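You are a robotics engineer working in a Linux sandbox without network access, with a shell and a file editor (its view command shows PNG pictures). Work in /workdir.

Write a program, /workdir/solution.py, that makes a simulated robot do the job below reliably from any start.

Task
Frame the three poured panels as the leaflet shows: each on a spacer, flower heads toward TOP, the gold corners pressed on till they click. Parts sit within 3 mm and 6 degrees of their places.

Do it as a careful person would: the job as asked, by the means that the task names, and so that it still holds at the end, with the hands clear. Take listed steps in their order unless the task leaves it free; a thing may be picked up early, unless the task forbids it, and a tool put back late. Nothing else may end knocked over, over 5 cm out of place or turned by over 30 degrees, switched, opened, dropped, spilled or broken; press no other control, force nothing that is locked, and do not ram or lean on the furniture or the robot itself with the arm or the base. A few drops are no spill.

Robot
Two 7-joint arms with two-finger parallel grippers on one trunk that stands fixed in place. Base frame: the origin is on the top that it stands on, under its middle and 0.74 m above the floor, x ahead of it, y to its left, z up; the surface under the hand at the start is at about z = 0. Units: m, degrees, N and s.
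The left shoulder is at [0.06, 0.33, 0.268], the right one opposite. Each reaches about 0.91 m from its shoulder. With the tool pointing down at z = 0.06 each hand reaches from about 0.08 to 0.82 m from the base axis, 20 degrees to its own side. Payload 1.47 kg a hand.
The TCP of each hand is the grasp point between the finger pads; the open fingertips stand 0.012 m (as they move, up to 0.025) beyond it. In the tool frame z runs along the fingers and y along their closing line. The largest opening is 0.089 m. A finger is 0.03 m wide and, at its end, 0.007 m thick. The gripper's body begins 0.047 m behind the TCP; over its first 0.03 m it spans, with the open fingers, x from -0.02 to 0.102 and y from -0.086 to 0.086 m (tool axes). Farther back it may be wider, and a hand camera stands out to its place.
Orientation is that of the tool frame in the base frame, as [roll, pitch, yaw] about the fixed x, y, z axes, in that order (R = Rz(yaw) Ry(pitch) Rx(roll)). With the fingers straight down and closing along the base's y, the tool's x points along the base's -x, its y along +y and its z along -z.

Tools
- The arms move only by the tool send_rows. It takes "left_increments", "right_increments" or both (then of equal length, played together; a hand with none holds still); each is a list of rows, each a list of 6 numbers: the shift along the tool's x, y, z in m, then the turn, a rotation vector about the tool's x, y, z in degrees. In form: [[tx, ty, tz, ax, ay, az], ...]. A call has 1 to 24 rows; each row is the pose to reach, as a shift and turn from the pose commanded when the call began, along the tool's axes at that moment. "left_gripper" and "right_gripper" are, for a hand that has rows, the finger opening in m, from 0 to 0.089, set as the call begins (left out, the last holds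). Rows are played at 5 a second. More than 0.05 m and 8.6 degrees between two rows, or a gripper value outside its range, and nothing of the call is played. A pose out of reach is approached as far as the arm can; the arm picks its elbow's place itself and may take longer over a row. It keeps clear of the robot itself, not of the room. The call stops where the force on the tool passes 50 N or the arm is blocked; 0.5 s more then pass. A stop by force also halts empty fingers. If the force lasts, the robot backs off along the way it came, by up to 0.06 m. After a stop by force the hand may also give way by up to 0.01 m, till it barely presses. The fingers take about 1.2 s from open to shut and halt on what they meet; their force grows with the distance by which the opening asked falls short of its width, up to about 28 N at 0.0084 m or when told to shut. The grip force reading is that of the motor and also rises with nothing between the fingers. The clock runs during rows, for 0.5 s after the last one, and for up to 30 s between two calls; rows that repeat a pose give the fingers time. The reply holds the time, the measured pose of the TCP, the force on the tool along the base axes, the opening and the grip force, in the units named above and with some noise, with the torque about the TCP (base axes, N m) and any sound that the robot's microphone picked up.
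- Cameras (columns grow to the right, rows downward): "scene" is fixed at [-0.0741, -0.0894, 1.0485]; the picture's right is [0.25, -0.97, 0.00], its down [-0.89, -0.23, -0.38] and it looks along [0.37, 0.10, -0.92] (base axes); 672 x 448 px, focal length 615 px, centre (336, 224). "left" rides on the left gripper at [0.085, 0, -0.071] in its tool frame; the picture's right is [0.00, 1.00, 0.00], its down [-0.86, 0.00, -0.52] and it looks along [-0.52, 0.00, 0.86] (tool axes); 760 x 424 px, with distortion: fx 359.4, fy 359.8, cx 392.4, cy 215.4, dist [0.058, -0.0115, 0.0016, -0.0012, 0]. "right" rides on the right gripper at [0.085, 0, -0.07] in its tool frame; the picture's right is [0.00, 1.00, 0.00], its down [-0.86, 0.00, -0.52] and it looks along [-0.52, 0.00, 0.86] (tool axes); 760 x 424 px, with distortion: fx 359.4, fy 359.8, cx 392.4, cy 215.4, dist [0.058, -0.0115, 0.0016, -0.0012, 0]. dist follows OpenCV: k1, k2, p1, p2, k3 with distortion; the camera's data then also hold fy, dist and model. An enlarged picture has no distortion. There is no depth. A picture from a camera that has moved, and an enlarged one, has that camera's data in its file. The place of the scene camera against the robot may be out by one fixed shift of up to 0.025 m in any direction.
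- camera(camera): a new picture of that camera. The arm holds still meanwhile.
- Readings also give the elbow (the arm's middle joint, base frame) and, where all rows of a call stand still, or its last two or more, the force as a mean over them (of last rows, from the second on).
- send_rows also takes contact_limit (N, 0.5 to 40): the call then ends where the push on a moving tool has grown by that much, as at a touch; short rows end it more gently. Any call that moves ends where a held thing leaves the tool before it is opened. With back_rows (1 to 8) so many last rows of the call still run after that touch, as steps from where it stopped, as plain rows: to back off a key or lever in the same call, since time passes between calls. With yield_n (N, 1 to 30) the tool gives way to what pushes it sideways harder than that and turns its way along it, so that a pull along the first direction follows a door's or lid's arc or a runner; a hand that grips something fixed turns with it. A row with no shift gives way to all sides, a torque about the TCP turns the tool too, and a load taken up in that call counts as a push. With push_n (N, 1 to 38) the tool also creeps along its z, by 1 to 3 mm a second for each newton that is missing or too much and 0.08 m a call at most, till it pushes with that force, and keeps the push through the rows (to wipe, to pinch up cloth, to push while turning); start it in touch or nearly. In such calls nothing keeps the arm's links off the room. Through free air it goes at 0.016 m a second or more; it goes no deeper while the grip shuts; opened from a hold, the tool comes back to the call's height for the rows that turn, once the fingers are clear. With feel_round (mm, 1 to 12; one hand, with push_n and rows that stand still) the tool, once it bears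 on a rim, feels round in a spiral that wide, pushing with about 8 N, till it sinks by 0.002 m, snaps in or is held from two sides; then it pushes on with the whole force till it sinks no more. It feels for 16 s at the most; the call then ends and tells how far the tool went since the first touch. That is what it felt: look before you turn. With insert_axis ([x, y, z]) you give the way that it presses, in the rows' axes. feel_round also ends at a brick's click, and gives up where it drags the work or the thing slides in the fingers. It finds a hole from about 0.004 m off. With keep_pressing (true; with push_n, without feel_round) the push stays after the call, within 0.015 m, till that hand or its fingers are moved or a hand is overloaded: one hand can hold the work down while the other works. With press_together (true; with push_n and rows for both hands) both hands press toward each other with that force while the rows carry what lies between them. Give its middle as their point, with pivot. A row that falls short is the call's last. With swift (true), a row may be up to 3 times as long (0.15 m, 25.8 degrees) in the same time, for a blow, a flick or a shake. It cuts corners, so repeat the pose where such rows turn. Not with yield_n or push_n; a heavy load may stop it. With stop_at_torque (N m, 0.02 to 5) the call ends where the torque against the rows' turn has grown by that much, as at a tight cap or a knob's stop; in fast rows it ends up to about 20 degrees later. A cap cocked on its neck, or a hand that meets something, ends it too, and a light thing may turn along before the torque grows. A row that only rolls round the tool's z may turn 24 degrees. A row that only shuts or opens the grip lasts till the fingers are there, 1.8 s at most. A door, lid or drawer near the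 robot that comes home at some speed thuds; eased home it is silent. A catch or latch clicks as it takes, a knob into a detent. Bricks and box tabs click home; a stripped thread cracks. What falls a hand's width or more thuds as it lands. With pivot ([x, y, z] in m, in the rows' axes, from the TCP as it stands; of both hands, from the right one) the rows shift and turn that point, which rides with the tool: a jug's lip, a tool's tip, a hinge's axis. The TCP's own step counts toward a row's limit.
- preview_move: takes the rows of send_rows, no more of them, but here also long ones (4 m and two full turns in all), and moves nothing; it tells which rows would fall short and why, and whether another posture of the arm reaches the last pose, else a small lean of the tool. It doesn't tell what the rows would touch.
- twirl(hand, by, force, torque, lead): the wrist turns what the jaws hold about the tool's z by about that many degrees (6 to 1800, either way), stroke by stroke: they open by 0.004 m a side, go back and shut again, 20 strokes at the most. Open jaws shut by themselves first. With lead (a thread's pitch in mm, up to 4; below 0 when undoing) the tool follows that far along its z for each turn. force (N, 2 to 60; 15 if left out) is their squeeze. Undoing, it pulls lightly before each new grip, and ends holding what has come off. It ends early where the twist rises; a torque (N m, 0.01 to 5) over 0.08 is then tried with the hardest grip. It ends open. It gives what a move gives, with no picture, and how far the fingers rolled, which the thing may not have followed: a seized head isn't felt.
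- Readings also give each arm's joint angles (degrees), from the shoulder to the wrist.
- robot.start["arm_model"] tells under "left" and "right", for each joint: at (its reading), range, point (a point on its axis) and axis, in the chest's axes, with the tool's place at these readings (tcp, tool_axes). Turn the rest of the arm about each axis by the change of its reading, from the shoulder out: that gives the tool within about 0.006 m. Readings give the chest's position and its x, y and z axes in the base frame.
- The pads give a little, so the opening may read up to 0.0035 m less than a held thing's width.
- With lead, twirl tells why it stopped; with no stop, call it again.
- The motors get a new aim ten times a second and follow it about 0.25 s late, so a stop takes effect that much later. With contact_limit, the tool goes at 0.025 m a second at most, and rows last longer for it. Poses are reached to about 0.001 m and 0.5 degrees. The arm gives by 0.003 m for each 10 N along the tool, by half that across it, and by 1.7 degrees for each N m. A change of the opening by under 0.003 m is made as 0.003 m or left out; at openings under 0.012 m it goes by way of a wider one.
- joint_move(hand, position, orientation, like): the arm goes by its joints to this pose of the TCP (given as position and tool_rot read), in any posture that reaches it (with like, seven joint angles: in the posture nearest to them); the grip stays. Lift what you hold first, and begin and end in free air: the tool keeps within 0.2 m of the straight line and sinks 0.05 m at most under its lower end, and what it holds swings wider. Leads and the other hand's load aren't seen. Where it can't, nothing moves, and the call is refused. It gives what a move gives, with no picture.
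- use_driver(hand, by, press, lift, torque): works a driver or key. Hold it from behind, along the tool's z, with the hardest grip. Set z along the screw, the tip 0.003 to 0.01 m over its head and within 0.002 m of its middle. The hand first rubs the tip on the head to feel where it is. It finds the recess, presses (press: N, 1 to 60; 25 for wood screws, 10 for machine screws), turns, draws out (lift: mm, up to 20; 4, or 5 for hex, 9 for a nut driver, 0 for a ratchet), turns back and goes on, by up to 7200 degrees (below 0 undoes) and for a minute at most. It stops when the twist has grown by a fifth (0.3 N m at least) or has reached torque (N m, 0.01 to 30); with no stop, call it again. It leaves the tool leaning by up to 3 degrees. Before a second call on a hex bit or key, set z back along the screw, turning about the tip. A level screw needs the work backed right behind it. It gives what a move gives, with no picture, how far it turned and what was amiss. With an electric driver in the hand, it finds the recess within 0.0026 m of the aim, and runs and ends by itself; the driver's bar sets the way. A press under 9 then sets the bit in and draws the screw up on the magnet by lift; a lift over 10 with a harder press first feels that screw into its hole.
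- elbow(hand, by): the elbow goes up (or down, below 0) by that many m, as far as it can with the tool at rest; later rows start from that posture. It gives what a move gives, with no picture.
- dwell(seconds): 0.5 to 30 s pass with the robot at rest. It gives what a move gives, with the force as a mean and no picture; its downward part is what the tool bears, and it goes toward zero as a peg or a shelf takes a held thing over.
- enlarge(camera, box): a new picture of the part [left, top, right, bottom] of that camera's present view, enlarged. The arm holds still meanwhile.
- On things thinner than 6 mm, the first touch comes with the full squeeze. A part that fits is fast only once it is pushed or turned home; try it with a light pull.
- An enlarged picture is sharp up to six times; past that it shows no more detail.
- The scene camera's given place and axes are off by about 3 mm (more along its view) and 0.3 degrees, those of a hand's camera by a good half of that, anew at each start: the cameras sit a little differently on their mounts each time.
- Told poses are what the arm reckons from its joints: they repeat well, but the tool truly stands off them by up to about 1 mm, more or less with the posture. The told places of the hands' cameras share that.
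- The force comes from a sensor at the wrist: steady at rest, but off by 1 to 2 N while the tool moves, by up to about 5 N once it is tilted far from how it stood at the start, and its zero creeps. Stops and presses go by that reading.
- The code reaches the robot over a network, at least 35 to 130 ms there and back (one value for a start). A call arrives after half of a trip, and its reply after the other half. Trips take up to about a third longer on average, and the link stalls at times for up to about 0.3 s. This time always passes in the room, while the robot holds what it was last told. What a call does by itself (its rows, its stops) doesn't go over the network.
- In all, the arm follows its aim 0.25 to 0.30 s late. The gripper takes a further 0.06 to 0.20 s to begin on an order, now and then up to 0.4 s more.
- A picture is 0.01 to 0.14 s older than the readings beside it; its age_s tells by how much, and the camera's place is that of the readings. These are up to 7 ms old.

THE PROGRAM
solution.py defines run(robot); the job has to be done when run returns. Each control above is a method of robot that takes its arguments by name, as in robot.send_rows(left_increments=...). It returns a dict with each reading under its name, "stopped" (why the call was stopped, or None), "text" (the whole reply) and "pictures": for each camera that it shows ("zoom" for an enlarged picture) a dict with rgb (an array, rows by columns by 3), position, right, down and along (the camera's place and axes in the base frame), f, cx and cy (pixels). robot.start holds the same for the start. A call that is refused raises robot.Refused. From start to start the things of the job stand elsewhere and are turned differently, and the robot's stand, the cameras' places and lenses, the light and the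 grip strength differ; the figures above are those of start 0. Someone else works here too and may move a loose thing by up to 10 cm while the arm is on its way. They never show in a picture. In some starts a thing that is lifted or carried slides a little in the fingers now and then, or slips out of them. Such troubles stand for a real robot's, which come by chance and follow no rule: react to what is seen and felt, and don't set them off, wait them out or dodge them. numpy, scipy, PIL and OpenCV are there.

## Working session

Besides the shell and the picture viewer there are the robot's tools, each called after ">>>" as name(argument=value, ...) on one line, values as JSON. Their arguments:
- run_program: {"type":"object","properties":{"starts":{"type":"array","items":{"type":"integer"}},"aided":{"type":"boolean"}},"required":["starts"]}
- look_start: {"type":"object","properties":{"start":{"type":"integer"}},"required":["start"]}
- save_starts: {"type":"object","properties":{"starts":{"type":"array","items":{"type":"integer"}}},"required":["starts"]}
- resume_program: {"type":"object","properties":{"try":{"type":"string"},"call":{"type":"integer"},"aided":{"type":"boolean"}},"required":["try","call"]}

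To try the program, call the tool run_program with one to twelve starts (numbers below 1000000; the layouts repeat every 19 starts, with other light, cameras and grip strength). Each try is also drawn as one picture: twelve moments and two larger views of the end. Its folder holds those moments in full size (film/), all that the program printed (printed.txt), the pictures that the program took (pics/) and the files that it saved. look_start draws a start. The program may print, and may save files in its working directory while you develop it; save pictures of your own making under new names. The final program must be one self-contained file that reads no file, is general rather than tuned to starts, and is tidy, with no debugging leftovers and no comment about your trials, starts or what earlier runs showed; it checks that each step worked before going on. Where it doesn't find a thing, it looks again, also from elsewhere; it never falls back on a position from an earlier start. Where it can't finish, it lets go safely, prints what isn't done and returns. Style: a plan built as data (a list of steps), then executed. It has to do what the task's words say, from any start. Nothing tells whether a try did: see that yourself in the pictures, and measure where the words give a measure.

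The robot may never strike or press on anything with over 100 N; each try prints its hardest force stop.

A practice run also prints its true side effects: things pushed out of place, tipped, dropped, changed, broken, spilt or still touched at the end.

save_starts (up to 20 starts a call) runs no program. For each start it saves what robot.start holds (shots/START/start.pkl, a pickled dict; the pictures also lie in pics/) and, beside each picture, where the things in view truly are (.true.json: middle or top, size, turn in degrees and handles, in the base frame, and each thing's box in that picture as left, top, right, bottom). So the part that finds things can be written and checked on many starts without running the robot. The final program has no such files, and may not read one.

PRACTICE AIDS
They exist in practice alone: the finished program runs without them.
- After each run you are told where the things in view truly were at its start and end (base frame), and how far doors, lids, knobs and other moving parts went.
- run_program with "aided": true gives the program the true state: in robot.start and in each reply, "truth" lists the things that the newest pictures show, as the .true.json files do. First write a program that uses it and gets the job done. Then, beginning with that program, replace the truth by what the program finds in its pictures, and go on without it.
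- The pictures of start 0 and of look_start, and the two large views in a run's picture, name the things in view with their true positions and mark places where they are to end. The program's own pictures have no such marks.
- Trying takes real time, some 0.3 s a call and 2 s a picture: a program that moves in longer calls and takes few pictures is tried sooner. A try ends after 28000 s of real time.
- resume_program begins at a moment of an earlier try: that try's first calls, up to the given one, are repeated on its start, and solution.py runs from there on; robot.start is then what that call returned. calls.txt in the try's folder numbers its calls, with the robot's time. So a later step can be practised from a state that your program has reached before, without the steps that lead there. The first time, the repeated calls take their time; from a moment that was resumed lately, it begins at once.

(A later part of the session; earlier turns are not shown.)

>>> run_program(starts=[94,113,93,88,76,77,78,79,80,81,82,83], aided=true)

```text
start 94: the program ran to its end; ended at 1441 s after 1165 calls; force stops 0; side effects: none; picture: runs/029_start94/film.png
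truly, at the start (base frame, m): backing board middle [0.299, -0.272, 0.012], turned 9.0 degrees; spacer block middle [0.207, -0.487, 0.011], turned -103.0 degrees; blue canvas panel middle [0.317, -0.688, 0.012], turned -103.0 degrees; spacer block middle [0.187, -0.57, 0.011], turned -103.0 degrees; teal canvas panel middle [0.356, -0.523, 0.012], turned -103.0 degrees; spacer block middle [0.18, -0.617, 0.011], turned -103.0 degrees; purple canvas panel middle [0.336, -0.605, 0.012], turned -103.0 degrees; long moulding middle [0.327, 0.123, 0.016], turned 177.0 degrees; long moulding middle [0.324, 0.075, 0.016], turned 177.0 degrees; short moulding middle [0.322, 0.027, 0.016], turned 177.0 degrees; short moulding middle [0.319, -0.021, 0.016], turned 177.0 degrees; corner block middle [0.202, -0.041, 0.016], turned 74.0 degrees; corner block middle [0.286, -0.072, 0.021], turned -93.0 degrees; corner block middle [0.434, 0.015, 0.016], turned 80.0 degrees; corner block middle [0.389, -0.08, 0.016], turned -179.0 degrees; triptych leaflet middle [0.586, -0.2, 0.133], turned -92.0 degrees
truly, at the end (base frame, m): backing board middle [0.27, -0.325, 0.012], turned 0.0 degrees; blue canvas panel middle [0.199, -0.325, 0.028], turned 0.0 degrees; teal canvas panel middle [0.27, -0.326, 0.028], turned 0.0 degrees; purple canvas panel middle [0.341, -0.325, 0.028], turned 0.0 degrees; long moulding middle [0.271, -0.42, 0.024], turned 0.0 degrees; long moulding middle [0.27, -0.23, 0.024], turned 0.0 degrees; short moulding middle [0.335, -0.206, 0.039], turned 135.0 degrees; short moulding middle [0.319, -0.021, 0.016], turned 177.0 degrees; corner block middle [0.146, -0.231, 0.029], turned -180.0 degrees; corner block middle [0.393, -0.229, 0.029], turned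 90.0 degrees; corner block middle [0.394, -0.419, 0.029], turned -180.0 degrees; panel tray middle [0.266, -0.595, 0.006], turned -101.0 degrees; yellow t-shirt middle [0.265, 0.305, 0.022], its own corners (two of the hem, then the upper outer ends) [[0.316, 0.328, 0.003], [0.261, 0.299, 0.002], [0.233, 0.367, 0.001], [0.309, 0.19, 0.001]], the middle of its top edge [0.22, 0.27, 0.002], 22% lying open
613 Trouble: no arm can bring the short moulding to its place.
674 Trouble: no arm can bring the short moulding to its place.
748 Trouble: the short moulding slipped out of the fingers.
811 Trouble: no arm can bring the short moulding to its place.
869 Trouble: no arm can bring the short moulding to its place.
930 Trouble: no arm can bring the short moulding to its place.
988 Trouble: no arm can bring the short moulding to its place.
1046 Trouble: no arm can bring the short moulding to its place.
1107 Trouble: no arm can bring the short moulding to its place.
1165 Trouble: no arm can bring the short moulding to its place.
1165 Not done: the short moulding at (-0.1235, 0) on the board.
1165 Not done: the short moulding at (0.1235, 0) on the board.
1165 cpu 45 calls 1165 pics 133

start 113: the program ran to its end; ended at 1487 s after 1162 calls; force stops 0; side effects: none; picture: runs/029_start113/film.png
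truly, at the start (base frame, m): backing board middle [0.299, -0.271, 0.012], turned 9.0 degrees; spacer block middle [0.207, -0.487, 0.011], turned -103.0 degrees; blue canvas panel middle [0.317, -0.688, 0.012], turned -103.0 degrees; spacer block middle [0.188, -0.57, 0.011], turned -103.0 degrees; teal canvas panel middle [0.356, -0.522, 0.012], turned -103.0 degrees; spacer block middle [0.181, -0.616, 0.011], turned -103.0 degrees; purple canvas panel middle [0.336, -0.605, 0.012], turned -103.0 degrees; long moulding middle [0.327, 0.123, 0.016], turned 177.0 degrees; long moulding middle [0.324, 0.075, 0.016], turned 177.0 degrees; short moulding middle [0.322, 0.027, 0.016], turned 177.0 degrees; short moulding middle [0.319, -0.021, 0.016], turned 177.0 degrees; corner block middle [0.202, -0.041, 0.016], turned 74.0 degrees; corner block middle [0.286, -0.072, 0.021], turned -93.0 degrees; corner block middle [0.434, 0.015, 0.016], turned 80.0 degrees; corner block middle [0.389, -0.079, 0.016], turned -179.0 degrees; triptych leaflet middle [0.586, -0.2, 0.133], turned -92.0 degrees
truly, at the end (base frame, m): backing board middle [0.277, -0.37, 0.012], turned -12.0 degrees; blue canvas panel middle [0.207, -0.353, 0.028], turned -13.0 degrees; teal canvas panel middle [0.276, -0.37, 0.028], turned -13.0 degrees; purple canvas panel middle [0.346, -0.386, 0.028], turned -13.0 degrees; long moulding middle [0.256, -0.463, 0.024], turned -13.0 degrees; long moulding middle [0.297, -0.277, 0.024], turned -13.0 degrees; short moulding middle [0.335, -0.237, 0.009], turned 152.0 degrees; short moulding middle [0.319, -0.021, 0.016], turned 177.0 degrees; corner block middle [0.177, -0.25, 0.029], turned 168.0 degrees; corner block middle [0.418, -0.304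, 0.029], turned 78.0 degrees; corner block middle [0.377, -0.489, 0.029], turned 167.0 degrees; panel tray middle [0.252, -0.615, 0.006], turned -103.0 degrees; yellow t-shirt middle [0.265, 0.305, 0.022], its own corners (two of the hem, then the upper outer ends) [[0.315, 0.329, 0.003], [0.261, 0.299, 0.002], [0.232, 0.367, 0.001], [0.309, 0.19, 0.001]], the middle of its top edge [0.22, 0.27, 0.002], 22% lying open
598 Trouble: no arm can bring the short moulding to its place.
677 Trouble: the short moulding slipped out of the fingers.
742 Trouble: no arm can bring the short moulding to its place.
799 Trouble: no arm can bring the short moulding to its place.
866 Trouble: no arm can bring the short moulding to its place.
926 Trouble: no arm can bring the short moulding to its place.
989 Trouble: no arm can bring the short moulding to its place.
1045 Trouble: no arm can bring the short moulding to its place.
1105 Trouble: no arm can bring the short moulding to its place.
1162 Trouble: no arm can bring the short moulding to its place.
1162 Not done: the short moulding at (-0.1235, 0) on the board.
1162 Not done: the short moulding at (0.1235, 0) on the board.
1162 cpu 44 calls 1162 pics 131

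start 93: the program ran to its end; ended at 1353 s after 923 calls; force stops 0; side effects: none; picture: runs/029_start93/film.png
truly, at the start (base frame, m): backing board middle [0.308, -0.272, 0.012], turned -92.0 degrees; spacer block middle [0.21, -0.498, 0.011], turned -99.0 degrees; blue canvas panel middle [0.334, -0.69, 0.012], turned -99.0 degrees; spacer block middle [0.197, -0.582, 0.011], turned -99.0 degrees; teal canvas panel middle [0.362, -0.522, 0.012], turned -99.0 degrees; spacer block middle [0.183, -0.666, 0.011], turned -99.0 degrees; purple canvas panel middle [0.348, -0.606, 0.012], turned -99.0 degrees; long moulding middle [0.312, 0.125, 0.016], turned 180.0 degrees; long moulding middle [0.312, 0.077, 0.016], turned 180.0 degrees; short moulding middle [0.312, 0.029, 0.016], turned 180.0 degrees; short moulding middle [0.312, -0.019, 0.016], turned 180.0 degrees; corner block middle [0.289, -0.075, 0.016], turned -99.0 degrees; corner block middle [0.37, -0.09, 0.016], turned -7.0 degrees; corner block middle [0.464, -0.085, 0.012], turned -40.0 degrees; corner block middle [0.48, -0.008, 0.012], turned 174.0 degrees; moulding tray middle [0.312, 0.025, 0.006], turned -90.0 degrees
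truly, at the end (base frame, m): backing board middle [0.309, -0.273, 0.012], turned -92.0 degrees; blue canvas panel middle [0.31, -0.202, 0.028], turned -92.0 degrees; teal canvas panel middle [0.31, -0.272, 0.028], turned -92.0 degrees; purple canvas panel middle [0.308, -0.343, 0.028], turned -92.0 degrees; long moulding middle [0.213, -0.27, 0.024], turned -92.0 degrees; long moulding middle [0.404, -0.276, 0.024], turned 88.0 degrees; short moulding middle [0.306, -0.396, 0.024], turned 178.0 degrees; short moulding middle [0.313, -0.149, 0.024], turned 179.0 degrees; corner block middle [0.217, -0.147, 0.029], turned 178.0 degrees; corner block middle [0.407, -0.152, 0.029], turned -92.0 degrees; corner block middle [0.21, -0.393, 0.029], turned -4.0 degrees; corner block middle [0.4, -0.399, 0.029], turned -92.0 degrees; panel tray middle [0.281, -0.595, 0.006], turned -99.0 degrees; yellow t-shirt middle [0.265, 0.305, 0.022], its own corners (two of the hem, then the upper outer ends) [[0.316, 0.328, 0.003], [0.261, 0.299, 0.002], [0.233, 0.367, 0.001], [0.309, 0.19, 0.001]], the middle of its top edge [0.22, 0.27, 0.002], 22% lying open; triptych leaflet middle [0.576, -0.346, 0.133], turned -91.0 degrees
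86 Trouble: the spacer slipped out of the fingers.
201 Trouble: the fingers missed the spacer.
330 Trouble: the teal panel isn't held as it should be.
923 cpu 34 calls 923 pics 100

start 88: the program ran to its end; ended at 1187 s after 773 calls; force stops 0; side effects: none; picture: runs/029_start88/film.png
truly, at the start (base frame, m): backing board middle [0.206, -0.094, 0.012], turned -86.0 degrees; spacer block middle [0.224, -0.321, 0.011], turned -90.0 degrees; blue canvas panel middle [0.376, -0.492, 0.012], turned -90.0 degrees; spacer block middle [0.224, -0.406, 0.011], turned -90.0 degrees; teal canvas panel middle [0.377, -0.322, 0.012], turned -90.0 degrees; spacer block middle [0.223, -0.491, 0.011], turned -90.0 degrees; purple canvas panel middle [0.377, -0.407, 0.012], turned -90.0 degrees; long moulding middle [0.312, 0.325, 0.016], turned -180.0 degrees; long moulding middle [0.312, 0.277, 0.016], turned -180.0 degrees; short moulding middle [0.312, 0.229, 0.016], turned -180.0 degrees; short moulding middle [0.312, 0.181, 0.016], turned -180.0 degrees; corner block middle [0.481, 0.242, 0.012], turned -12.0 degrees; corner block middle [0.332, 0.142, 0.016], turned -25.0 degrees; corner block middle [0.242, 0.117, 0.016], turned 75.0 degrees; corner block middle [0.402, 0.128, 0.021], turned -90.0 degrees; triptych leaflet middle [0.591, -0.184, 0.133], turned -93.0 degrees
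truly, at the end (base frame, m): backing board middle [0.209, -0.094, 0.012], turned -86.0 degrees; blue canvas panel middle [0.202, -0.024, 0.028], turned -86.0 degrees; teal canvas panel middle [0.21, -0.093, 0.028], turned -85.0 degrees; purple canvas panel middle [0.215, -0.164, 0.028], turned -86.0 degrees; long moulding middle [0.303, -0.086, 0.024], turned -86.0 degrees; long moulding middle [0.114, -0.101, 0.024], turned 94.0 degrees; short moulding middle [0.199, 0.029, 0.024], turned -176.0 degrees; short moulding middle [0.218, -0.217, 0.024], turned -176.0 degrees; corner block middle [0.313, -0.21, 0.029], turned -86.0 degrees; corner block middle [0.123, -0.224, 0.029], turned -86.0 degrees; corner block middle [0.294, 0.036, 0.029], turned -176.0 degrees; corner block middle [0.105, 0.022, 0.029], turned -85.0 degrees; yellow t-shirt middle [0.265, 0.505, 0.022], its own corners (two of the hem, then the upper outer ends) [[0.315, 0.529, 0.003], [0.261, 0.499, 0.002], [0.232, 0.567, 0.001], [0.309, 0.39, 0.001]], the middle of its top edge [0.219, 0.47, 0.002], 22% lying open; panel tray middle [0.309, -0.407, 0.006], turned -90.0 degrees
773 cpu 19 calls 773 pics 67

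start 76: the program ran to its end; ended at 1209 s after 786 calls; force stops 0; side effects: none; picture: runs/029_start76/film.png
truly, at the start (base frame, m): backing board middle [0.256, 0.023, 0.012], turned -22.0 degrees; spacer block middle [0.234, -0.212, 0.011], turned -90.0 degrees; blue canvas panel middle [0.388, -0.382, 0.012], turned -90.0 degrees; spacer block middle [0.234, -0.297, 0.011], turned -90.0 degrees; teal canvas panel middle [0.387, -0.212, 0.012], turned -90.0 degrees; spacer block middle [0.235, -0.382, 0.011], turned -90.0 degrees; purple canvas panel middle [0.387, -0.297, 0.012], turned -90.0 degrees; long moulding middle [0.312, 0.425, 0.016], turned -180.0 degrees; long moulding middle [0.312, 0.377, 0.016], turned -180.0 degrees; short moulding middle [0.312, 0.329, 0.016], turned -180.0 degrees; short moulding middle [0.312, 0.281, 0.016], turned -180.0 degrees; corner block middle [0.336, 0.208, 0.016], turned 166.0 degrees; corner block middle [0.293, 0.219, 0.016], turned -93.0 degrees; corner block middle [0.466, 0.23, 0.012], turned -179.0 degrees; corner block middle [0.424, 0.211, 0.016], turned 162.0 degrees; moulding tray middle [0.312, 0.325, 0.006], turned -90.0 degrees
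truly, at the end (base frame, m): backing board middle [0.257, 0.024, 0.012], turned -22.0 degrees; blue canvas panel middle [0.192, 0.051, 0.028], turned -22.0 degrees; teal canvas panel middle [0.256, 0.025, 0.028], turned -21.0 degrees; purple canvas panel middle [0.322, -0.001, 0.028], turned -22.0 degrees; long moulding middle [0.222, -0.065, 0.024], turned 158.0 degrees; long moulding middle [0.292, 0.112, 0.024], turned 158.0 degrees; short moulding middle [0.371, -0.022, 0.024], turned 68.0 degrees; short moulding middle [0.142, 0.07, 0.024], turned -112.0 degrees; corner block middle [0.177, 0.158, 0.029], turned -22.0 degrees; corner block middle [0.406, 0.066, 0.029], turned 158.0 degrees; corner block middle [0.336, -0.11, 0.029], turned 158.0 degrees; yellow t-shirt middle [0.265, 0.605, 0.022], its own corners (two of the hem, then the upper outer ends) [[0.315, 0.629, 0.003], [0.261, 0.599, 0.002], [0.232, 0.667, 0.001], [0.309, 0.49, 0.001]], the middle of its top edge [0.219, 0.57, 0.002], 22% lying open; moulding tray middle [0.312, 0.325, 0.006], turned -90.0 degrees; panel tray middle [0.319, -0.297, 0.006], turned -90.0 degrees
786 cpu 20 calls 786 pics 70

start 77: the program ran to its end; ended at 1203 s after 800 calls; force stops 0; side effects: none; picture: runs/029_start77/film.png
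truly, at the start (base frame, m): backing board middle [0.288, 0.033, 0.012], turned 175.0 degrees; spacer block middle [0.233, -0.212, 0.011], turned -90.0 degrees; blue canvas panel middle [0.387, -0.381, 0.012], turned -90.0 degrees; spacer block middle [0.234, -0.297, 0.011], turned -90.0 degrees; teal canvas panel middle [0.386, -0.211, 0.012], turned -90.0 degrees; spacer block middle [0.234, -0.382, 0.011], turned -90.0 degrees; purple canvas panel middle [0.393, -0.299, 0.012], turned 101.0 degrees; long moulding middle [0.312, 0.425, 0.016], turned 180.0 degrees; long moulding middle [0.312, 0.377, 0.016], turned 180.0 degrees; short moulding middle [0.312, 0.329, 0.016], turned 180.0 degrees; short moulding middle [0.312, 0.281, 0.016], turned 180.0 degrees; corner block middle [0.478, 0.269, 0.012], turned -42.0 degrees; corner block middle [0.282, 0.228, 0.021], turned -90.0 degrees; corner block middle [0.235, 0.22, 0.016], turned -16.0 degrees; corner block middle [0.393, 0.242, 0.016], turned 68.0 degrees; triptych leaflet middle [0.6, -0.01, 0.133], turned -91.0 degrees
truly, at the end (base frame, m): backing board middle [0.288, 0.033, 0.012], turned 175.0 degrees; blue canvas panel middle [0.358, 0.026, 0.028], turned 175.0 degrees; teal canvas panel middle [0.289, 0.033, 0.028], turned 175.0 degrees; purple canvas panel middle [0.218, 0.039, 0.028], turned 175.0 degrees; long moulding middle [0.295, 0.127, 0.024], turned 175.0 degrees; long moulding middle [0.281, -0.063, 0.024], turned -5.0 degrees; short moulding middle [0.165, 0.042, 0.024], turned -95.0 degrees; short moulding middle [0.411, 0.023, 0.024], turned 85.0 degrees; corner block middle [0.157, -0.052, 0.029], turned -95.0 degrees; corner block middle [0.419, 0.117, 0.029], turned -95.0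 degrees; corner block middle [0.173, 0.137, 0.029], turned 175.0 degrees; corner block middle [0.403, -0.072, 0.029], turned 85.0 degrees; yellow t-shirt middle [0.265, 0.605, 0.022], its own corners (two of the hem, then the upper outer ends) [[0.316, 0.628, 0.003], [0.261, 0.599, 0.002], [0.233, 0.667, 0.001], [0.309, 0.49, 0.001]], the middle of its top edge [0.22, 0.57, 0.002], 22% lying open; moulding tray middle [0.312, 0.325, 0.006], turned -90.0 degrees; panel tray middle [0.319, -0.297, 0.006], turned -90.0 degrees
177 Trouble: the fingers missed the blue panel.
800 cpu 23 calls 800 pics 76

start 78: the program ran to its end; ended at 1315 s after 894 calls; force stops 0; side effects: none; picture: runs/029_start78/film.png
truly, at the start (base frame, m): backing board middle [0.298, 0.065, 0.012], turned -99.0 degrees; spacer block middle [0.208, -0.13, 0.011], turned 91.0 degrees; blue canvas panel middle [0.359, -0.328, 0.012], turned -91.0 degrees; spacer block middle [0.207, -0.241, 0.011], turned -91.0 degrees; teal canvas panel middle [0.362, -0.159, 0.012], turned -91.0 degrees; spacer block middle [0.208, -0.305, 0.011], turned 75.0 degrees; purple canvas panel middle [0.36, -0.243, 0.012], turned -91.0 degrees; long moulding middle [0.312, 0.475, 0.016], turned -180.0 degrees; long moulding middle [0.312, 0.427, 0.016], turned -180.0 degrees; short moulding middle [0.312, 0.379, 0.016], turned -180.0 degrees; short moulding middle [0.312, 0.331, 0.016], turned -180.0 degrees; corner block middle [0.201, 0.274, 0.016], turned 159.0 degrees; corner block middle [0.281, 0.292, 0.016], turned -156.0 degrees; corner block middle [0.466, 0.302, 0.012], turned -103.0 degrees; corner block middle [0.46, 0.245, 0.012], turned 87.0 degrees; triptych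 leaflet middle [0.598, 0.092, 0.133], turned -90.0 degrees
truly, at the end (base frame, m): backing board middle [0.301, 0.066, 0.012], turned -99.0 degrees; blue canvas panel middle [0.311, 0.135, 0.028], turned -99.0 degrees; teal canvas panel middle [0.302, 0.066, 0.028], turned -99.0 degrees; purple canvas panel middle [0.29, -0.004, 0.028], turned -99.0 degrees; long moulding middle [0.207, 0.08, 0.024], turned 81.0 degrees; long moulding middle [0.395, 0.051, 0.024], turned -99.0 degrees; short moulding middle [0.321, 0.187, 0.024], turned 171.0 degrees; short moulding middle [0.281, -0.056, 0.024], turned 171.0 degrees; corner block middle [0.187, -0.041, 0.029], turned 170.0 degrees; corner block middle [0.375, -0.072, 0.029], turned 171.0 degrees; corner block middle [0.414, 0.172, 0.029], turned -9.0 degrees; corner block middle [0.227, 0.203, 0.029], turned -9.0 degrees; yellow t-shirt middle [0.265, 0.655, 0.022], its own corners (two of the hem, then the upper outer ends) [[0.315, 0.679, 0.003], [0.261, 0.649, 0.002], [0.232, 0.717, 0.001], [0.309, 0.54, 0.001]], the middle of its top edge [0.219, 0.62, 0.002], 22% lying open; moulding tray middle [0.311, 0.375, 0.006], turned -90.0 degrees; panel tray middle [0.292, -0.242, 0.006], turned -91.0 degrees
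255 Trouble: the fingers can't get round the purple panel.
894 cpu 24 calls 894 pics 79

start 79: the program ran to its end; ended at 2647 s after 1722 calls; force stops 0; side effects: none; picture: runs/029_start79/film.png
truly, at the start (base frame, m): backing board middle [0.332, -0.002, 0.012], turned -9.0 degrees; spacer block middle [0.244, -0.206, 0.011], turned -93.0 degrees; blue canvas panel middle [0.387, -0.384, 0.012], turned -93.0 degrees; spacer block middle [0.238, -0.267, 0.011], turned -94.0 degrees; teal canvas panel middle [0.397, -0.215, 0.012], turned -93.0 degrees; purple canvas panel middle [0.392, -0.3, 0.012], turned -93.0 degrees; long moulding middle [0.322, 0.398, 0.016], turned 179.0 degrees; long moulding middle [0.321, 0.35, 0.016], turned 179.0 degrees; short moulding middle [0.32, 0.302, 0.016], turned 179.0 degrees; short moulding middle [0.319, 0.254, 0.016], turned 179.0 degrees; corner block middle [0.22, 0.193, 0.016], turned -170.0 degrees; corner block middle [0.305, 0.2, 0.016], turned 115.0 degrees; corner block middle [0.347, 0.201, 0.021], turned -91.0 degrees; corner block middle [0.407, 0.199, 0.021], turned -91.0 degrees; triptych leaflet middle [0.599, 0.015, 0.133], turned -90.0 degrees; panel tray middle [0.324, -0.296, 0.006], turned -93.0 degrees
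truly, at the end (base frame, m): backing board middle [0.332, 0.0, 0.012], turned -10.0 degrees; blue canvas panel middle [0.261, 0.013, 0.028], turned -9.0 degrees; teal canvas panel middle [0.331, 0.001, 0.028], turned -10.0 degrees; purple canvas panel middle [0.402, -0.011, 0.028], turned -10.0 degrees; long moulding middle [0.322, 0.398, 0.016], turned 179.0 degrees; long moulding middle [0.321, 0.35, 0.016], turned 179.0 degrees; short moulding middle [0.32, 0.302, 0.016], turned 179.0 degrees; short moulding middle [0.319, 0.254, 0.016], turned 179.0 degrees; corner block middle [0.22, 0.193, 0.016], turned -174.0 degrees; corner block middle [0.226, 0.114, 0.029], turned -99.0 degrees; yellow t-shirt middle [0.265, 0.605, 0.022], its own corners (two of the hem, then the upper outer ends) [[0.315, 0.629, 0.003], [0.261, 0.599, 0.002], [0.232, 0.667, 0.001], [0.309, 0.49, 0.001]], the middle of its top edge [0.219, 0.57, 0.002], 22% lying open; moulding tray middle [0.32, 0.298, 0.006], turned -91.0 degrees; panel tray middle [0.324, -0.296, 0.006], turned -93.0 degrees
374 Trouble: the corner slipped out of the fingers.
535 Trouble: the corner can't be got ready.
676 Trouble: the corner can't be got ready.
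820 Trouble: the corner can't be got ready.
974 Trouble: the corner can't be got ready.
1120 Trouble: the corner can't be got ready.
1273 Trouble: the corner can't be got ready.
1417 Trouble: the corner can't be got ready.
1575 Trouble: the corner can't be got ready.
1718 Trouble: the corner can't be got ready.
1722 Not done: the corner at (0.1235, -0.095) on the board.
1722 Not done: the corner at (0.1235, 0.095) on the board.
1722 Not done: the long moulding at (0, 0.095) on the board.
1722 Not done: the long moulding at (0, -0.095) on the board.
1722 Not done: the short moulding at (-0.1235, 0) on the board.
1722 Not done: the short moulding at (0.1235, 0) on the board.
1722 cpu 70 calls 1722 pics 212

start 80: the program ran to its end; ended at 1186 s after 772 calls; force stops 0; side effects: none; picture: runs/029_start80/film.png
truly, at the start (base frame, m): backing board middle [0.293, 0.018, 0.012], turned 83.0 degrees; spacer block middle [0.234, -0.211, 0.011], turned -90.0 degrees; blue canvas panel middle [0.387, -0.381, 0.012], turned -90.0 degrees; spacer block middle [0.235, -0.259, 0.011], turned 91.0 degrees; teal canvas panel middle [0.387, -0.211, 0.012], turned -90.0 degrees; spacer block middle [0.234, -0.381, 0.011], turned -90.0 degrees; purple canvas panel middle [0.387, -0.296, 0.012], turned -90.0 degrees; long moulding middle [0.312, 0.425, 0.016], turned -180.0 degrees; long moulding middle [0.312, 0.377, 0.016], turned -180.0 degrees; short moulding middle [0.312, 0.329, 0.016], turned -180.0 degrees; short moulding middle [0.312, 0.281, 0.016], turned -180.0 degrees; corner block middle [0.222, 0.228, 0.021], turned -90.0 degrees; corner block middle [0.282, 0.228, 0.021], turned -90.0 degrees; corner block middle [0.485, 0.319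, 0.012], turned 108.0 degrees; corner block middle [0.422, 0.274, 0.016], turned -3.0 degrees; triptych leaflet middle [0.593, 0.022, 0.133], turned -92.0 degrees
truly, at the end (base frame, m): backing board middle [0.291, 0.019, 0.012], turned 83.0 degrees; blue canvas panel middle [0.282, -0.05, 0.028], turned 83.0 degrees; teal canvas panel middle [0.291, 0.02, 0.028], turned 83.0 degrees; purple canvas panel middle [0.299, 0.089, 0.028], turned 83.0 degrees; long moulding middle [0.385, 0.007, 0.024], turned -97.0 degrees; long moulding middle [0.196, 0.032, 0.024], turned 83.0 degrees; short moulding middle [0.306, 0.141, 0.024], turned 173.0 degrees; short moulding middle [0.275, -0.103, 0.024], turned 173.0 degrees; corner block middle [0.181, -0.091, 0.029], turned -97.0 degrees; corner block middle [0.369, -0.115, 0.029], turned 173.0 degrees; corner block middle [0.212, 0.154, 0.029], turned -7.0 degrees; corner block middle [0.401, 0.13, 0.029], turned 172.0 degrees; yellow t-shirt middle [0.265, 0.605, 0.022], its own corners (two of the hem, then the upper outer ends) [[0.315, 0.629, 0.003], [0.261, 0.599, 0.002], [0.232, 0.667, 0.001], [0.309, 0.49, 0.001]], the middle of its top edge [0.219, 0.57, 0.002], 22% lying open; moulding tray middle [0.312, 0.325, 0.006], turned -90.0 degrees; panel tray middle [0.319, -0.296, 0.006], turned -90.0 degrees
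503 Trouble: the fingers missed the corner.
772 cpu 23 calls 772 pics 73

start 81: the program ran to its end; ended at 1361 s after 889 calls; force stops 0; side effects: none; picture: runs/029_start81/film.png
truly, at the start (base frame, m): backing board middle [0.305, -0.016, 0.012], turned -170.0 degrees; spacer block middle [0.223, -0.252, 0.011], turned -91.0 degrees; blue canvas panel middle [0.372, -0.425, 0.012], turned -91.0 degrees; spacer block middle [0.221, -0.337, 0.011], turned -91.0 degrees; teal canvas panel middle [0.376, -0.255, 0.012], turned -91.0 degrees; spacer block middle [0.219, -0.422, 0.011], turned -91.0 degrees; purple canvas panel middle [0.374, -0.34, 0.012], turned -91.0 degrees; long moulding middle [0.312, 0.375, 0.016], turned -180.0 degrees; long moulding middle [0.312, 0.327, 0.016], turned -180.0 degrees; short moulding middle [0.312, 0.279, 0.016], turned -180.0 degrees; short moulding middle [0.312, 0.231, 0.016], turned -180.0 degrees; corner block middle [0.429, 0.234, 0.016], turned -81.0 degrees; corner block middle [0.247, 0.178, 0.016], turned -125.0 degrees; corner block middle [0.387, 0.168, 0.016], turned 155.0 degrees; corner block middle [0.483, 0.241, 0.012], turned -139.0 degrees; panel tray middle [0.306, -0.339, 0.006], turned -91.0 degrees
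truly, at the end (base frame, m): backing board middle [0.306, -0.016, 0.012], turned -170.0 degrees; blue canvas panel middle [0.375, -0.004, 0.028], turned -170.0 degrees; teal canvas panel middle [0.307, -0.016, 0.028], turned -170.0 degrees; purple canvas panel middle [0.237, -0.027, 0.028], turned -170.0 degrees; long moulding middle [0.289, 0.077, 0.024], turned -170.0 degrees; long moulding middle [0.324, -0.109, 0.024], turned 10.0 degrees; short moulding middle [0.428, 0.007, 0.024], turned 100.0 degrees; short moulding middle [0.185, -0.038, 0.024], turned 101.0 degrees; corner block middle [0.202, -0.131, 0.029], turned 100.0 degrees; corner block middle [0.445, -0.087, 0.029], turned 11.0 degrees; corner block middle [0.41, 0.1, 0.029], turned -79.0 degrees; corner block middle [0.167, 0.055, 0.029], turned -80.0 degrees; yellow t-shirt middle [0.265, 0.555, 0.022], its own corners (two of the hem, then the upper outer ends) [[0.315, 0.579, 0.003], [0.261, 0.549, 0.002], [0.232, 0.617, 0.001], [0.309, 0.44, 0.001]], the middle of its top edge [0.219, 0.52, 0.002], 22% lying open; panel tray middle [0.306, -0.339, 0.006], turned -91.0 degrees; moulding tray middle [0.312, 0.275, 0.006], turned -90.0 degrees
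353 Trouble: the fingers missed the corner.
712 Trouble: the long moulding slipped out of the fingers.
889 cpu 27 calls 889 pics 88

start 82: the program ran to its end; ended at 1040 s after 702 calls; force stops 0; side effects: none; picture: runs/029_start82/film.png
truly, at the start (base frame, m): backing board middle [0.332, -0.008, 0.012], turned 13.0 degrees; spacer block middle [0.232, -0.21, 0.011], turned -90.0 degrees; blue canvas panel middle [0.385, -0.38, 0.012], turned -90.0 degrees; spacer block middle [0.232, -0.295, 0.011], turned -90.0 degrees; teal canvas panel middle [0.393, -0.209, 0.012], turned 83.0 degrees; spacer block middle [0.232, -0.38, 0.011], turned -90.0 degrees; purple canvas panel middle [0.385, -0.295, 0.012], turned -90.0 degrees; long moulding middle [0.339, 0.415, 0.016], turned 176.0 degrees; long moulding middle [0.336, 0.367, 0.016], turned 176.0 degrees; short moulding middle [0.333, 0.319, 0.016], turned 176.0 degrees; short moulding middle [0.33, 0.271, 0.016], turned 176.0 degrees; corner block middle [0.236, 0.224, 0.021], turned -94.0 degrees; corner block middle [0.296, 0.22, 0.021], turned -94.0 degrees; corner block middle [0.408, 0.207, 0.016], turned -130.0 degrees; corner block middle [0.484, 0.297, 0.012], turned 18.0 degrees; triptych leaflet middle [0.599, 0.015, 0.133], turned -90.0 degrees
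truly, at the end (base frame, m): backing board middle [0.333, -0.007, 0.012], turned 13.0 degrees; blue canvas panel middle [0.264, -0.022, 0.028], turned 13.0 degrees; teal canvas panel middle [0.331, -0.007, 0.028], turned 13.0 degrees; purple canvas panel middle [0.401, 0.008, 0.028], turned 13.0 degrees; long moulding middle [0.354, -0.1, 0.024], turned 13.0 degrees; long moulding middle [0.312, 0.086, 0.024], turned -167.0 degrees; short moulding middle [0.212, -0.034, 0.024], turned 103.0 degrees; short moulding middle [0.453, 0.02, 0.024], turned -77.0 degrees; corner block middle [0.191, 0.058, 0.029], turned -78.0 degrees; corner block middle [0.233, -0.127, 0.029], turned -168.0 degrees; corner block middle [0.474, -0.073, 0.029], turned 103.0 degrees; corner block middle [0.432, 0.112, 0.029], turned -167.0 degrees; yellow t-shirt middle [0.265, 0.605, 0.022], its own corners (two of the hem, then the upper outer ends) [[0.315, 0.629, 0.003], [0.261, 0.599, 0.002], [0.232, 0.667, 0.001], [0.309, 0.49, 0.001]], the middle of its top edge [0.219, 0.57, 0.002], 22% lying open; moulding tray middle [0.332, 0.315, 0.006], turned -94.0 degrees; panel tray middle [0.317, -0.295, 0.006], turned -90.0 degrees
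702 cpu 18 calls 702 pics 64

start 83: the program ran to its end; ended at 1206 s after 800 calls; force stops 0; side effects: none; picture: runs/029_start83/film.png
truly, at the start (base frame, m): backing board middle [0.299, 0.032, 0.012], turned -90.0 degrees; spacer block middle [0.217, -0.216, 0.011], turned -88.0 degrees; blue canvas panel middle [0.375, -0.382, 0.012], turned -88.0 degrees; spacer block middle [0.219, -0.301, 0.011], turned -88.0 degrees; teal canvas panel middle [0.37, -0.212, 0.012], turned -88.0 degrees; spacer block middle [0.234, -0.377, 0.011], turned -54.0 degrees; purple canvas panel middle [0.372, -0.297, 0.012], turned -88.0 degrees; long moulding middle [0.312, 0.425, 0.016], turned -180.0 degrees; long moulding middle [0.312, 0.377, 0.016], turned -180.0 degrees; short moulding middle [0.312, 0.329, 0.016], turned -180.0 degrees; short moulding middle [0.312, 0.281, 0.016], turned -180.0 degrees; corner block middle [0.471, 0.217, 0.012], turned 166.0 degrees; corner block middle [0.272, 0.244, 0.016], turned 163.0 degrees; corner block middle [0.342, 0.228, 0.021], turned -90.0 degrees; corner block middle [0.2, 0.246, 0.016], turned 58.0 degrees; panel tray middle [0.304, -0.298, 0.006], turned -88.0 degrees
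truly, at the end (base frame, m): backing board middle [0.303, 0.033, 0.012], turned -90.0 degrees; blue canvas panel middle [0.302, 0.103, 0.028], turned -90.0 degrees; teal canvas panel middle [0.304, 0.034, 0.028], turned -90.0 degrees; purple canvas panel middle [0.304, -0.038, 0.028], turned -90.0 degrees; long moulding middle [0.209, 0.033, 0.024], turned 90.0 degrees; long moulding middle [0.399, 0.034, 0.024], turned -90.0 degrees; short moulding middle [0.303, -0.09, 0.024], turned -180.0 degrees; short moulding middle [0.304, 0.157, 0.024], turned -180.0 degrees; corner block middle [0.208, -0.09, 0.029], turned 0.0 degrees; corner block middle [0.398, 0.157, 0.029], turned 0.0 degrees; corner block middle [0.208, 0.157, 0.029], turned -180.0 degrees; corner block middle [0.398, -0.09, 0.029], turned -90.0 degrees; yellow t-shirt middle [0.265, 0.605, 0.022], its own corners (two of the hem, then the upper outer ends) [[0.315, 0.629, 0.003], [0.261, 0.599, 0.002], [0.232, 0.667, 0.001], [0.309, 0.49, 0.001]], the middle of its top edge [0.219, 0.57, 0.002], 22% lying open; moulding tray middle [0.311, 0.325, 0.006], turned -90.0 degrees; panel tray middle [0.304, -0.298, 0.006], turned -88.0 degrees
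800 cpu 20 calls 800 pics 67
```

```bash
cd /workdir; grep -n -A45 'step 12' runs/029_start94/log.txt | head -120 | cut -c1-200
```

```text
172:---- call 591 step 12 short moulding
173-    preview left_ left hand would fall short: row 1 (row 1: the arm would meet the other arm; short by 0.098 m and 0.0 degrees; no clear posture reaches the last pose f
174-    preview left_ left hand would fall short: row 1 (row 1: the arm would meet the other arm; short by 0.11 m and 1.0 degrees; no clear posture reaches the last pose fr
175-    preview left_ left hand would fall short: row 1 (row 1: the arm would meet the other arm; short by 0.044 m and 9.0 degrees; no clear posture reaches the last pose f
176-    preview left_ left hand would fall short: row 1 (row 1: the arm would meet the other arm; short by 0.053 m and 1.0 degrees; no clear posture reaches the last pose f
177-    preview left_ left hand would fall short: row 1 (row 1: the arm would meet the other arm; short by 0.011 m and 2.0 degrees; no clear posture reaches the last pose f
178-    preview left_ left hand would fall short: row 1 (row 1: the arm would meet the other arm; short by 0.054 m and 11.0 degrees; no clear posture reaches the last pose 
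179-    preview left_ left hand would fall short: row 1 (row 1: the arm would meet the other arm; short by 0.078 m and 15.0 degrees; no clear posture reaches the last pose 
180-    preview left_ left hand would fall short: row 1 (row 1: the arm would meet the other arm; short by 0.066 m and 13.0 degrees; no clear posture reaches the last pose 
181-    preview left_ left hand would fall short: row 1 (row 1: the arm would meet the other arm; short by 0.14 m and 1.0 degrees; no clear posture reaches the last pose fr
182-    preview left_ left hand would fall short: row 1 (row 1: the arm would meet the other arm; short by 0.066 m and 1.0 degrees; no clear posture reaches the last pose f
183-    preview left_ left hand would fall short: row 1 (row 1: the arm would meet the other arm; short by 0.008 m and 2.0 degrees; no clear posture reaches the last pose f
184-    preview left_ left hand would fall short: row 1 (row 1: the arm would meet the other arm; short by 0.014 m and 3.0 degrees; no clear posture reaches the last pose f
185-    preview left_ left hand would fall short: row 1 (row 1: the arm would meet the other arm; short by 0.029 m and 5.0 degrees; no clear posture reaches the last pose f
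186-    preview left_ left hand would fall short: row 1 (row 1: the arm would meet the other arm; short by 0.079 m and 2.0 degrees; no clear posture reaches the last pose f
187-    preview left_ left hand would fall short: row 1 (row 1: the arm would meet the robot's body; short by 0.029 m and 1.0 degrees; no clear posture reaches the last pos
188-    preview left_ left hand would fall short: row 1 (row 1: the arm would meet the other arm; short by 0.092 m and 2.0 degrees; no clear posture reaches the last pose f
189-Trouble: no arm can bring the short moulding to its place.
190-652/68   whole  ([-0.2, 0.5, 0.2], 534, 0.52) ([-0.2, 0.5, 0.2], 534, 0.52) ([-0.2, 0.5, 0.2], 534, 0.52)
191-652/68   board  [ 0.1  0.3 -0. ] 90 0.97
192-652/68 L survey [ 0.3  -0.27] 9 sho(320,-21,177) sho(322,26,177)
193:---- call 652 step 12 short moulding
194-    preview left_ left hand would fall short: row 1 (row 1: the arm would meet the robot's body; short by 0.041 m and 1.0 degrees; no clear posture reaches the last pos
195-    preview left_ left hand would fall short: row 1 (row 1: the arm would meet the robot's body; short by 0.051 m and 2.0 degrees; no clear posture reaches the last pos
196-    preview left_ left hand would fall short: row 1 (row 1: the arm would meet the other arm; short by 0.1 m and 0.0 degrees; no clear posture reaches the last pose fro
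197-    preview left_ left hand would fall short: row 1 (row 1: the arm would meet the other arm; short by 0.08 m and 16.0 degrees; no clear posture reaches the last pose f
198-    preview left_ left hand would fall short: row 1 (row 1: the arm would meet the other arm; short by 0.095 m and 18.0 degrees; no clear posture reaches the last pose 
199-    preview left_ left hand would fall short: row 1 (row 1: the arm would meet the other arm; short by 0.087 m and 17.0 degrees; no clear posture reaches the last pose 
200-    preview left_ left hand would fall short: row 1 (row 1: the arm would meet the robot's body; short by 0.063 m and 2.0 degrees; no clear posture reaches the last pos
201-    preview left_ left hand would fall short: row 1 (row 1: the arm would meet the other arm; short by 0.111 m and 1.0 degrees; no clear posture reaches the last pose f
202-    preview left_ left hand would fall short: row 1 (row 1: the arm would meet the other arm; short by 0.044 m and 9.0 degrees; no clear posture reaches the last pose f
203-    preview left_ left hand would fall short: row 1 (row 1: the arm would meet the other arm; short by 0.054 m and 1.0 degrees; no clear posture reaches the last pose f
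204-    preview left_ left hand would fall short: row 1 (row 1: the arm would meet the other arm; short by 0.012 m and 2.0 degrees; no clear posture reaches the last pose f
205-    preview left_ left hand would fall short: row 1 (row 1: the arm would meet the other arm; short by 0.139 m and 1.0 degrees; no clear posture reaches the last pose f
206-    preview left_ left hand would fall short: row 1 (row 1: the arm would meet the other arm; short by 0.056 m and 11.0 degrees; no clear posture reaches the last pose 
207-    preview left_ left hand would fall short: row 1 (row 1: the arm would meet the other arm; short by 0.078 m and 15.0 degrees; no clear posture reaches the last pose 
208-    preview left_ left hand would fall short: row 1 (row 1: the arm would meet the other arm; short by 0.066 m and 13.0 degrees; no clear posture reaches the last pose 
209-    preview left_ left hand would fall short: row 1 (row 1: the arm would meet the other arm; short by 0.123 m and 1.0 degrees; no clear posture reaches the last pose f
210-Trouble: no arm can bring the short moulding to its place.
211-714/76   whole  ([0.2, -0.2, 0.0], 532, 0.53) ([0.2, -0.2, 0.0], 532, 0.53) ([0.2, -0.2, 0.0], 534, 0.53)
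212-714/76   board  [ 0.1  0.1 -0. ] 91 0.99
213-714/76 L survey [ 0.3  -0.27] 9 sho(322,28,177) sho(320,-21,177)
214:---- call 714 step 12 short moulding
215-    preview left_ left hand would fall short: row 1 (row 1: the arm would meet the other arm; short by 0.066 m and 1.0 degrees; no clear posture reaches the last pose f
216-    preview left_ left hand would fall short: row 1 (row 1: the arm would meet the other arm; short by 0.008 m and 2.0 degrees; no clear posture reaches the last pose f
217-    preview left_ left hand would fall short: row 1 (row 1: the arm would meet the other arm; short by 0.014 m and 3.0 degrees; no clear posture reaches the last pose f
218-    preview left_ left hand would fall short: row 1 (row 1: the arm would meet the other arm; short by 0.029 m and 5.0 degrees; no clear posture reaches the last pose f
219-    preview left_ left hand would fall short: row 1 (row 1: the arm would meet the other arm; short by 0.079 m and 2.0 degrees; no clear posture reaches the last pose f
220-    preview left_ left hand would fall short: row 1 (row 1: the arm would meet the robot's body; short by 0.029 m and 1.0 degrees; no clear posture reaches the last pos
221-    preview left_ left hand would fall short: row 1 (row 1: the arm would meet the other arm; short by 0.101 m and 19.0 degrees; no clear posture reaches the last pose 
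222-    preview left_ left hand would fall short: row 1 (row 1: the arm would meet the other arm; short by 0.092 m and 2.0 degrees; no clear posture reaches the last pose f
223-730/76 R way    short moulding 180 180 0.045 -15 11.2
224-736/77   holes  0.04
225-736/77 R sight  short moulding [321.  27.   4.] 0.99 err [-0.4  0.1] yaw -0 tilt 0 z [0.004, 0.028]
226-739/77 R way    short moulding 180 180 0.045 -15 11.2
227-    STOP 748 joint_move stopped (right hand): the held thing left the tool; the commanded pose is now the measured one
228-Trouble: the short moulding slipped out of the fingers.
229-791/85   whole  ([3.1, -41.8, 85.7], 27, 0.03) ([-38.3, -48.4, -8.9], 560, 0.53) ([-4.7, 3.6, 0.4], 10, 0.01)
230-791/85   board  [0.3 0.2 0.1] 95 0.75
231-791/85 L survey [ 0.27 -0.33] 0 sho(320,-21,177)
232:---- call 791 step 12 short moulding
233-    preview left_ left hand would fall short: row 1 (row 1: the arm would meet the other arm; short by 0.161 m and 0.0 degrees; no clear posture reaches the last pose f
234-    preview left_ left hand would fall short: row 1 (row 1: the arm would meet the other arm; short by 0.135 m and 25.0 degrees; no clear posture reaches the last pose 
235-    preview left_ left hand would fall short: row 1 (row 1: the arm would meet the other arm; short by 0.107 m and 2.0 degrees; no clear posture reaches the last pose f
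236-    preview left_ left hand would fall short: row 1 (row 1: the arm would meet the other arm; short by 0.092 m and 18.0 degrees; no clear posture reaches the last pose 
237-    preview left_ left hand would fall short: row 1 (row 1: the arm would meet the other arm; short by 0.12 m and 23.0 degrees; no clear posture reaches the last pose f
238-    preview left_ left hand would fall short: row 1 (row 1: the arm would meet the other arm; short by 0.027 m and 5.0 degrees; no clear posture reaches the last pose f
239-    preview left_ left hand would fall short: row 1 (row 1: the arm would meet the other arm; short by 0.106 m and 20.0 degrees; no clear posture reaches the last pose 
240-    preview left_ left hand would fall short: row 1 (row 1: the arm would meet the other arm; short by 0.122 m and 2.0 degrees; no clear posture reaches the last pose f
241-    preview left_ left hand would fall short: row 1 (row 1: the arm would meet the other arm; short by 0.042 m and 8.0 degrees; no clear posture reaches the last pose f
242-    preview left_ left hand would fall short: row 1 (row 1: the arm would meet the other arm; short by 0.076 m and 15.0 degrees; no clear posture reaches the last pose 
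243-    preview left_ left hand would fall short: row 1 (row 1: the arm would meet the other arm; short by 0.138 m and 2.0 degrees; no clear posture reaches the last pose f
244-    preview left_ left hand would fall short: row 1 (row 1: the arm would meet the robot's body; short by 0.082 m and 3.0 degrees; no clear posture reaches the last pos
245-    preview left_ left hand would fall short: row 1 (row 1: the arm would meet the other arm; short by 0.058 m and 12.0 degrees; no clear posture reaches the last pose 
246-    preview left_ left hand would fall short: row 1 (row 1: the arm would meet the robot's body; short by 0.095 m and 3.0 degrees; no clear posture reaches the last pos
247-    preview left_ left hand would fall short: row 1 (row 1: the arm would meet the other arm; short by 0.153 m and 2.0 degrees; no clear posture reaches the last pose f
248-    preview left_ left hand would fall short: row 1 (row 1: the arm would meet the robot's body; short by 0.109 m and 3.0 degrees; no clear posture reaches the last pos
249-Trouble: no arm can bring the short moulding to its place.
250-849/93   whole  ([-0.9, 0.1, -0.1], 526, 0.52) ([-0.9, 0.1, -0.1], 525, 0.52)
251-849/93   board  [-0.3  0.3  0.1] 71 0.76
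252-849/93 L survey [ 0.27 -0.33] 0 sho(320,-21,177)
253:---- call 849 step 12 short moulding
254-    preview left_ left hand would fall short: row 1 (row 1: the arm would meet the other arm; short by 0.175 m and 0.0 degrees; no clear posture reaches the last pose f
255-    preview left_ left hand would fall short: row 1 (row 1: the arm would meet the other arm; short by 0.161 m and 0.0 degrees; no clear posture reaches the last pose f
256-    preview left_ left hand would fall short: row 1 (row 1: the arm would meet the robot's body; short by 0.124 m and 4.0 degrees; no clear posture reaches the last pos
257-    preview left_ left hand would fall short: row 1 (row 1: the arm would meet the other arm; short by 0.142 m and 28.0 degrees; no clear posture reaches the last pose 
258-    preview left_ left hand would fall short: row 1 (row 1: the arm would meet the other arm; short by 0.135 m and 25.0 degrees; no clear posture reaches the last pose 
259-    preview left_ left hand would fall short: row 1 (row 1: the arm would meet the other arm; short by 0.107 m and 2.0 degrees; no clear posture reaches the last pose f
260-    preview left_ left hand would fall short: row 1 (row 1: the arm would meet the other arm; short by 0.092 m and 18.0 degrees; no clear posture reaches the last pose 
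261-    preview left_ left hand would fall short: row 1 (row 1: the arm would meet the other arm; short by 0.12 m and 23.0 degrees; no clear posture reaches the last pose f
262-    preview left_ left hand would fall short: row 1 (row 1: the arm would meet the other arm; short by 0.027 m and 5.0 degrees; no clear posture reaches the last pose f
263-    preview left_ left hand would fall short: row 1 (row 1: the arm would meet the other arm; short by 0.106 m and 20.0 degrees; no clear posture reaches the last pose 
264-    preview left_ left hand would fall short: row 1 (row 1: the arm would meet the other arm; short by 0.122 m and 2.0 degrees; no clear posture reaches the last pose f
265-    preview left_ left hand would fall short: row 1 (row 1: the arm would meet the other arm; short by 0.042 m and 8.0 degrees; no clear posture reaches the last pose f
266-    preview left_ left hand would fall short: row 1 (row 1: the arm would meet the other arm; short by 0.075 m and 15.0 degrees; no clear posture reaches the last pose 
267-    preview left_ left hand would fall short: row 1 (row 1: the arm would meet the other arm; short by 0.138 m and 2.0 degrees; no clear posture reaches the last pose f
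268-    preview left_ left hand would fall short: row 1 (row 1: the arm would meet the robot's body; short by 0.08 m and 3.0 degrees; no clear posture reaches the last pose
269-    preview left_ left hand would fall short: row 1 (row 1: the arm would meet the other arm; short by 0.154 m and 30.0 degrees; no clear posture reaches the last pose 
270-Trouble: no arm can bring the short moulding to its place.
271-910/101   whole  ([41.2, 5.2, -93.7], 36, 0.04) ([1.0, -0.3, -0.1], 532, 0.51) ([1.0, -0.3, -0.1], 532, 0.51)
272-910/101   board  [0.3 0.2 0.1] 93 0.74
273-910/101 L survey [ 0.27 -0.33] 0 sho(320,-21,177)
274:---- call 910 step 12 short moulding
275-    preview left_ left hand would fall short: row 1 (row 1: the arm would meet the other arm; short by 0.058 m and 12.0 degrees; no clear posture reaches the last pose 
276-    preview left_ left hand would fall short: row 1 (row 1: the arm would meet the robot's body; short by 0.095 m and 3.0 degrees; no clear posture reaches the last pos
277-    preview left_ left hand would fall short: row 1 (row 1: the arm would meet the other arm; short by 0.152 m and 2.0 degrees; no clear posture reaches the last pose f
278-    preview left_ left hand would fall short: row 1 (row 1: the arm would meet the other arm; short by 0.174 m and 0.0 degrees; no clear posture reaches the last pose f
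279-    preview left_ left hand would fall short: row 1 (row 1: the arm would meet the robot's body; short by 0.109 m and 3.0 degrees; no clear posture reaches the last pos
280-    preview right right hand would fall short: row 1 (row 1: joint 2, 4 at its end (1 is at the shoulder); short by 0.111 m and 0.0 degrees; no clear posture reaches th
281-    preview right right hand would fall short: row 1 (row 1: joint 2, 4 at its end (1 is at the shoulder); short by 0.094 m and 48.0 degrees; no clear posture reaches t
282-    preview left_ left hand would fall short: row 1 (row 1: the arm would meet the other arm; short by 0.16 m and 0.0 degrees; no clear posture reaches the last pose fr
283-    preview right right hand would fall short: row 1 (row 1: joint 2, 4 at its end (1 is at the shoulder); short by 0.119 m and 0.0 degrees; no clear posture reaches th
284-    preview right right hand would fall short: row 1 (row 1: joint 2, 4 at its end (1 is at the shoulder); short by 0.085 m and 45.0 degrees; no clear posture reaches t
285-    preview left_ left hand would fall short: row 1 (row 1: the arm would meet the robot's body; short by 0.124 m and 4.0 degrees; no clear posture reaches the last pos
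286-    preview left_ left hand would fall short: row 1 (row 1: the arm would meet the other arm; short by 0.188 m and 0.0 degrees; no clear posture reaches the last pose f
287-    preview right right hand would fall short: row 1 (row 1: the arm would meet the robot's body; short by 0.145 m and 0.0 degrees; no clear posture reaches the last po
288-    preview left_ left hand would fall short: row 1 (row 1: the arm would meet the other arm; short by 0.141 m and 28.0 degrees; no clear posture reaches the last pose 
289-    preview right right hand would fall short: row 1 (row 1: joint 4 at its end (1 is at the shoulder); short by 0.132 m and 0.0 degrees; no clear posture reaches the l
290-    preview right right hand would fall short: row 1 (row 1: joint 2, 4 at its end (1 is at the shoulder); short by 0.074 m and 40.0 degrees; no clear posture reaches t
291-Trouble: no arm can bring the short moulding to its place.
```

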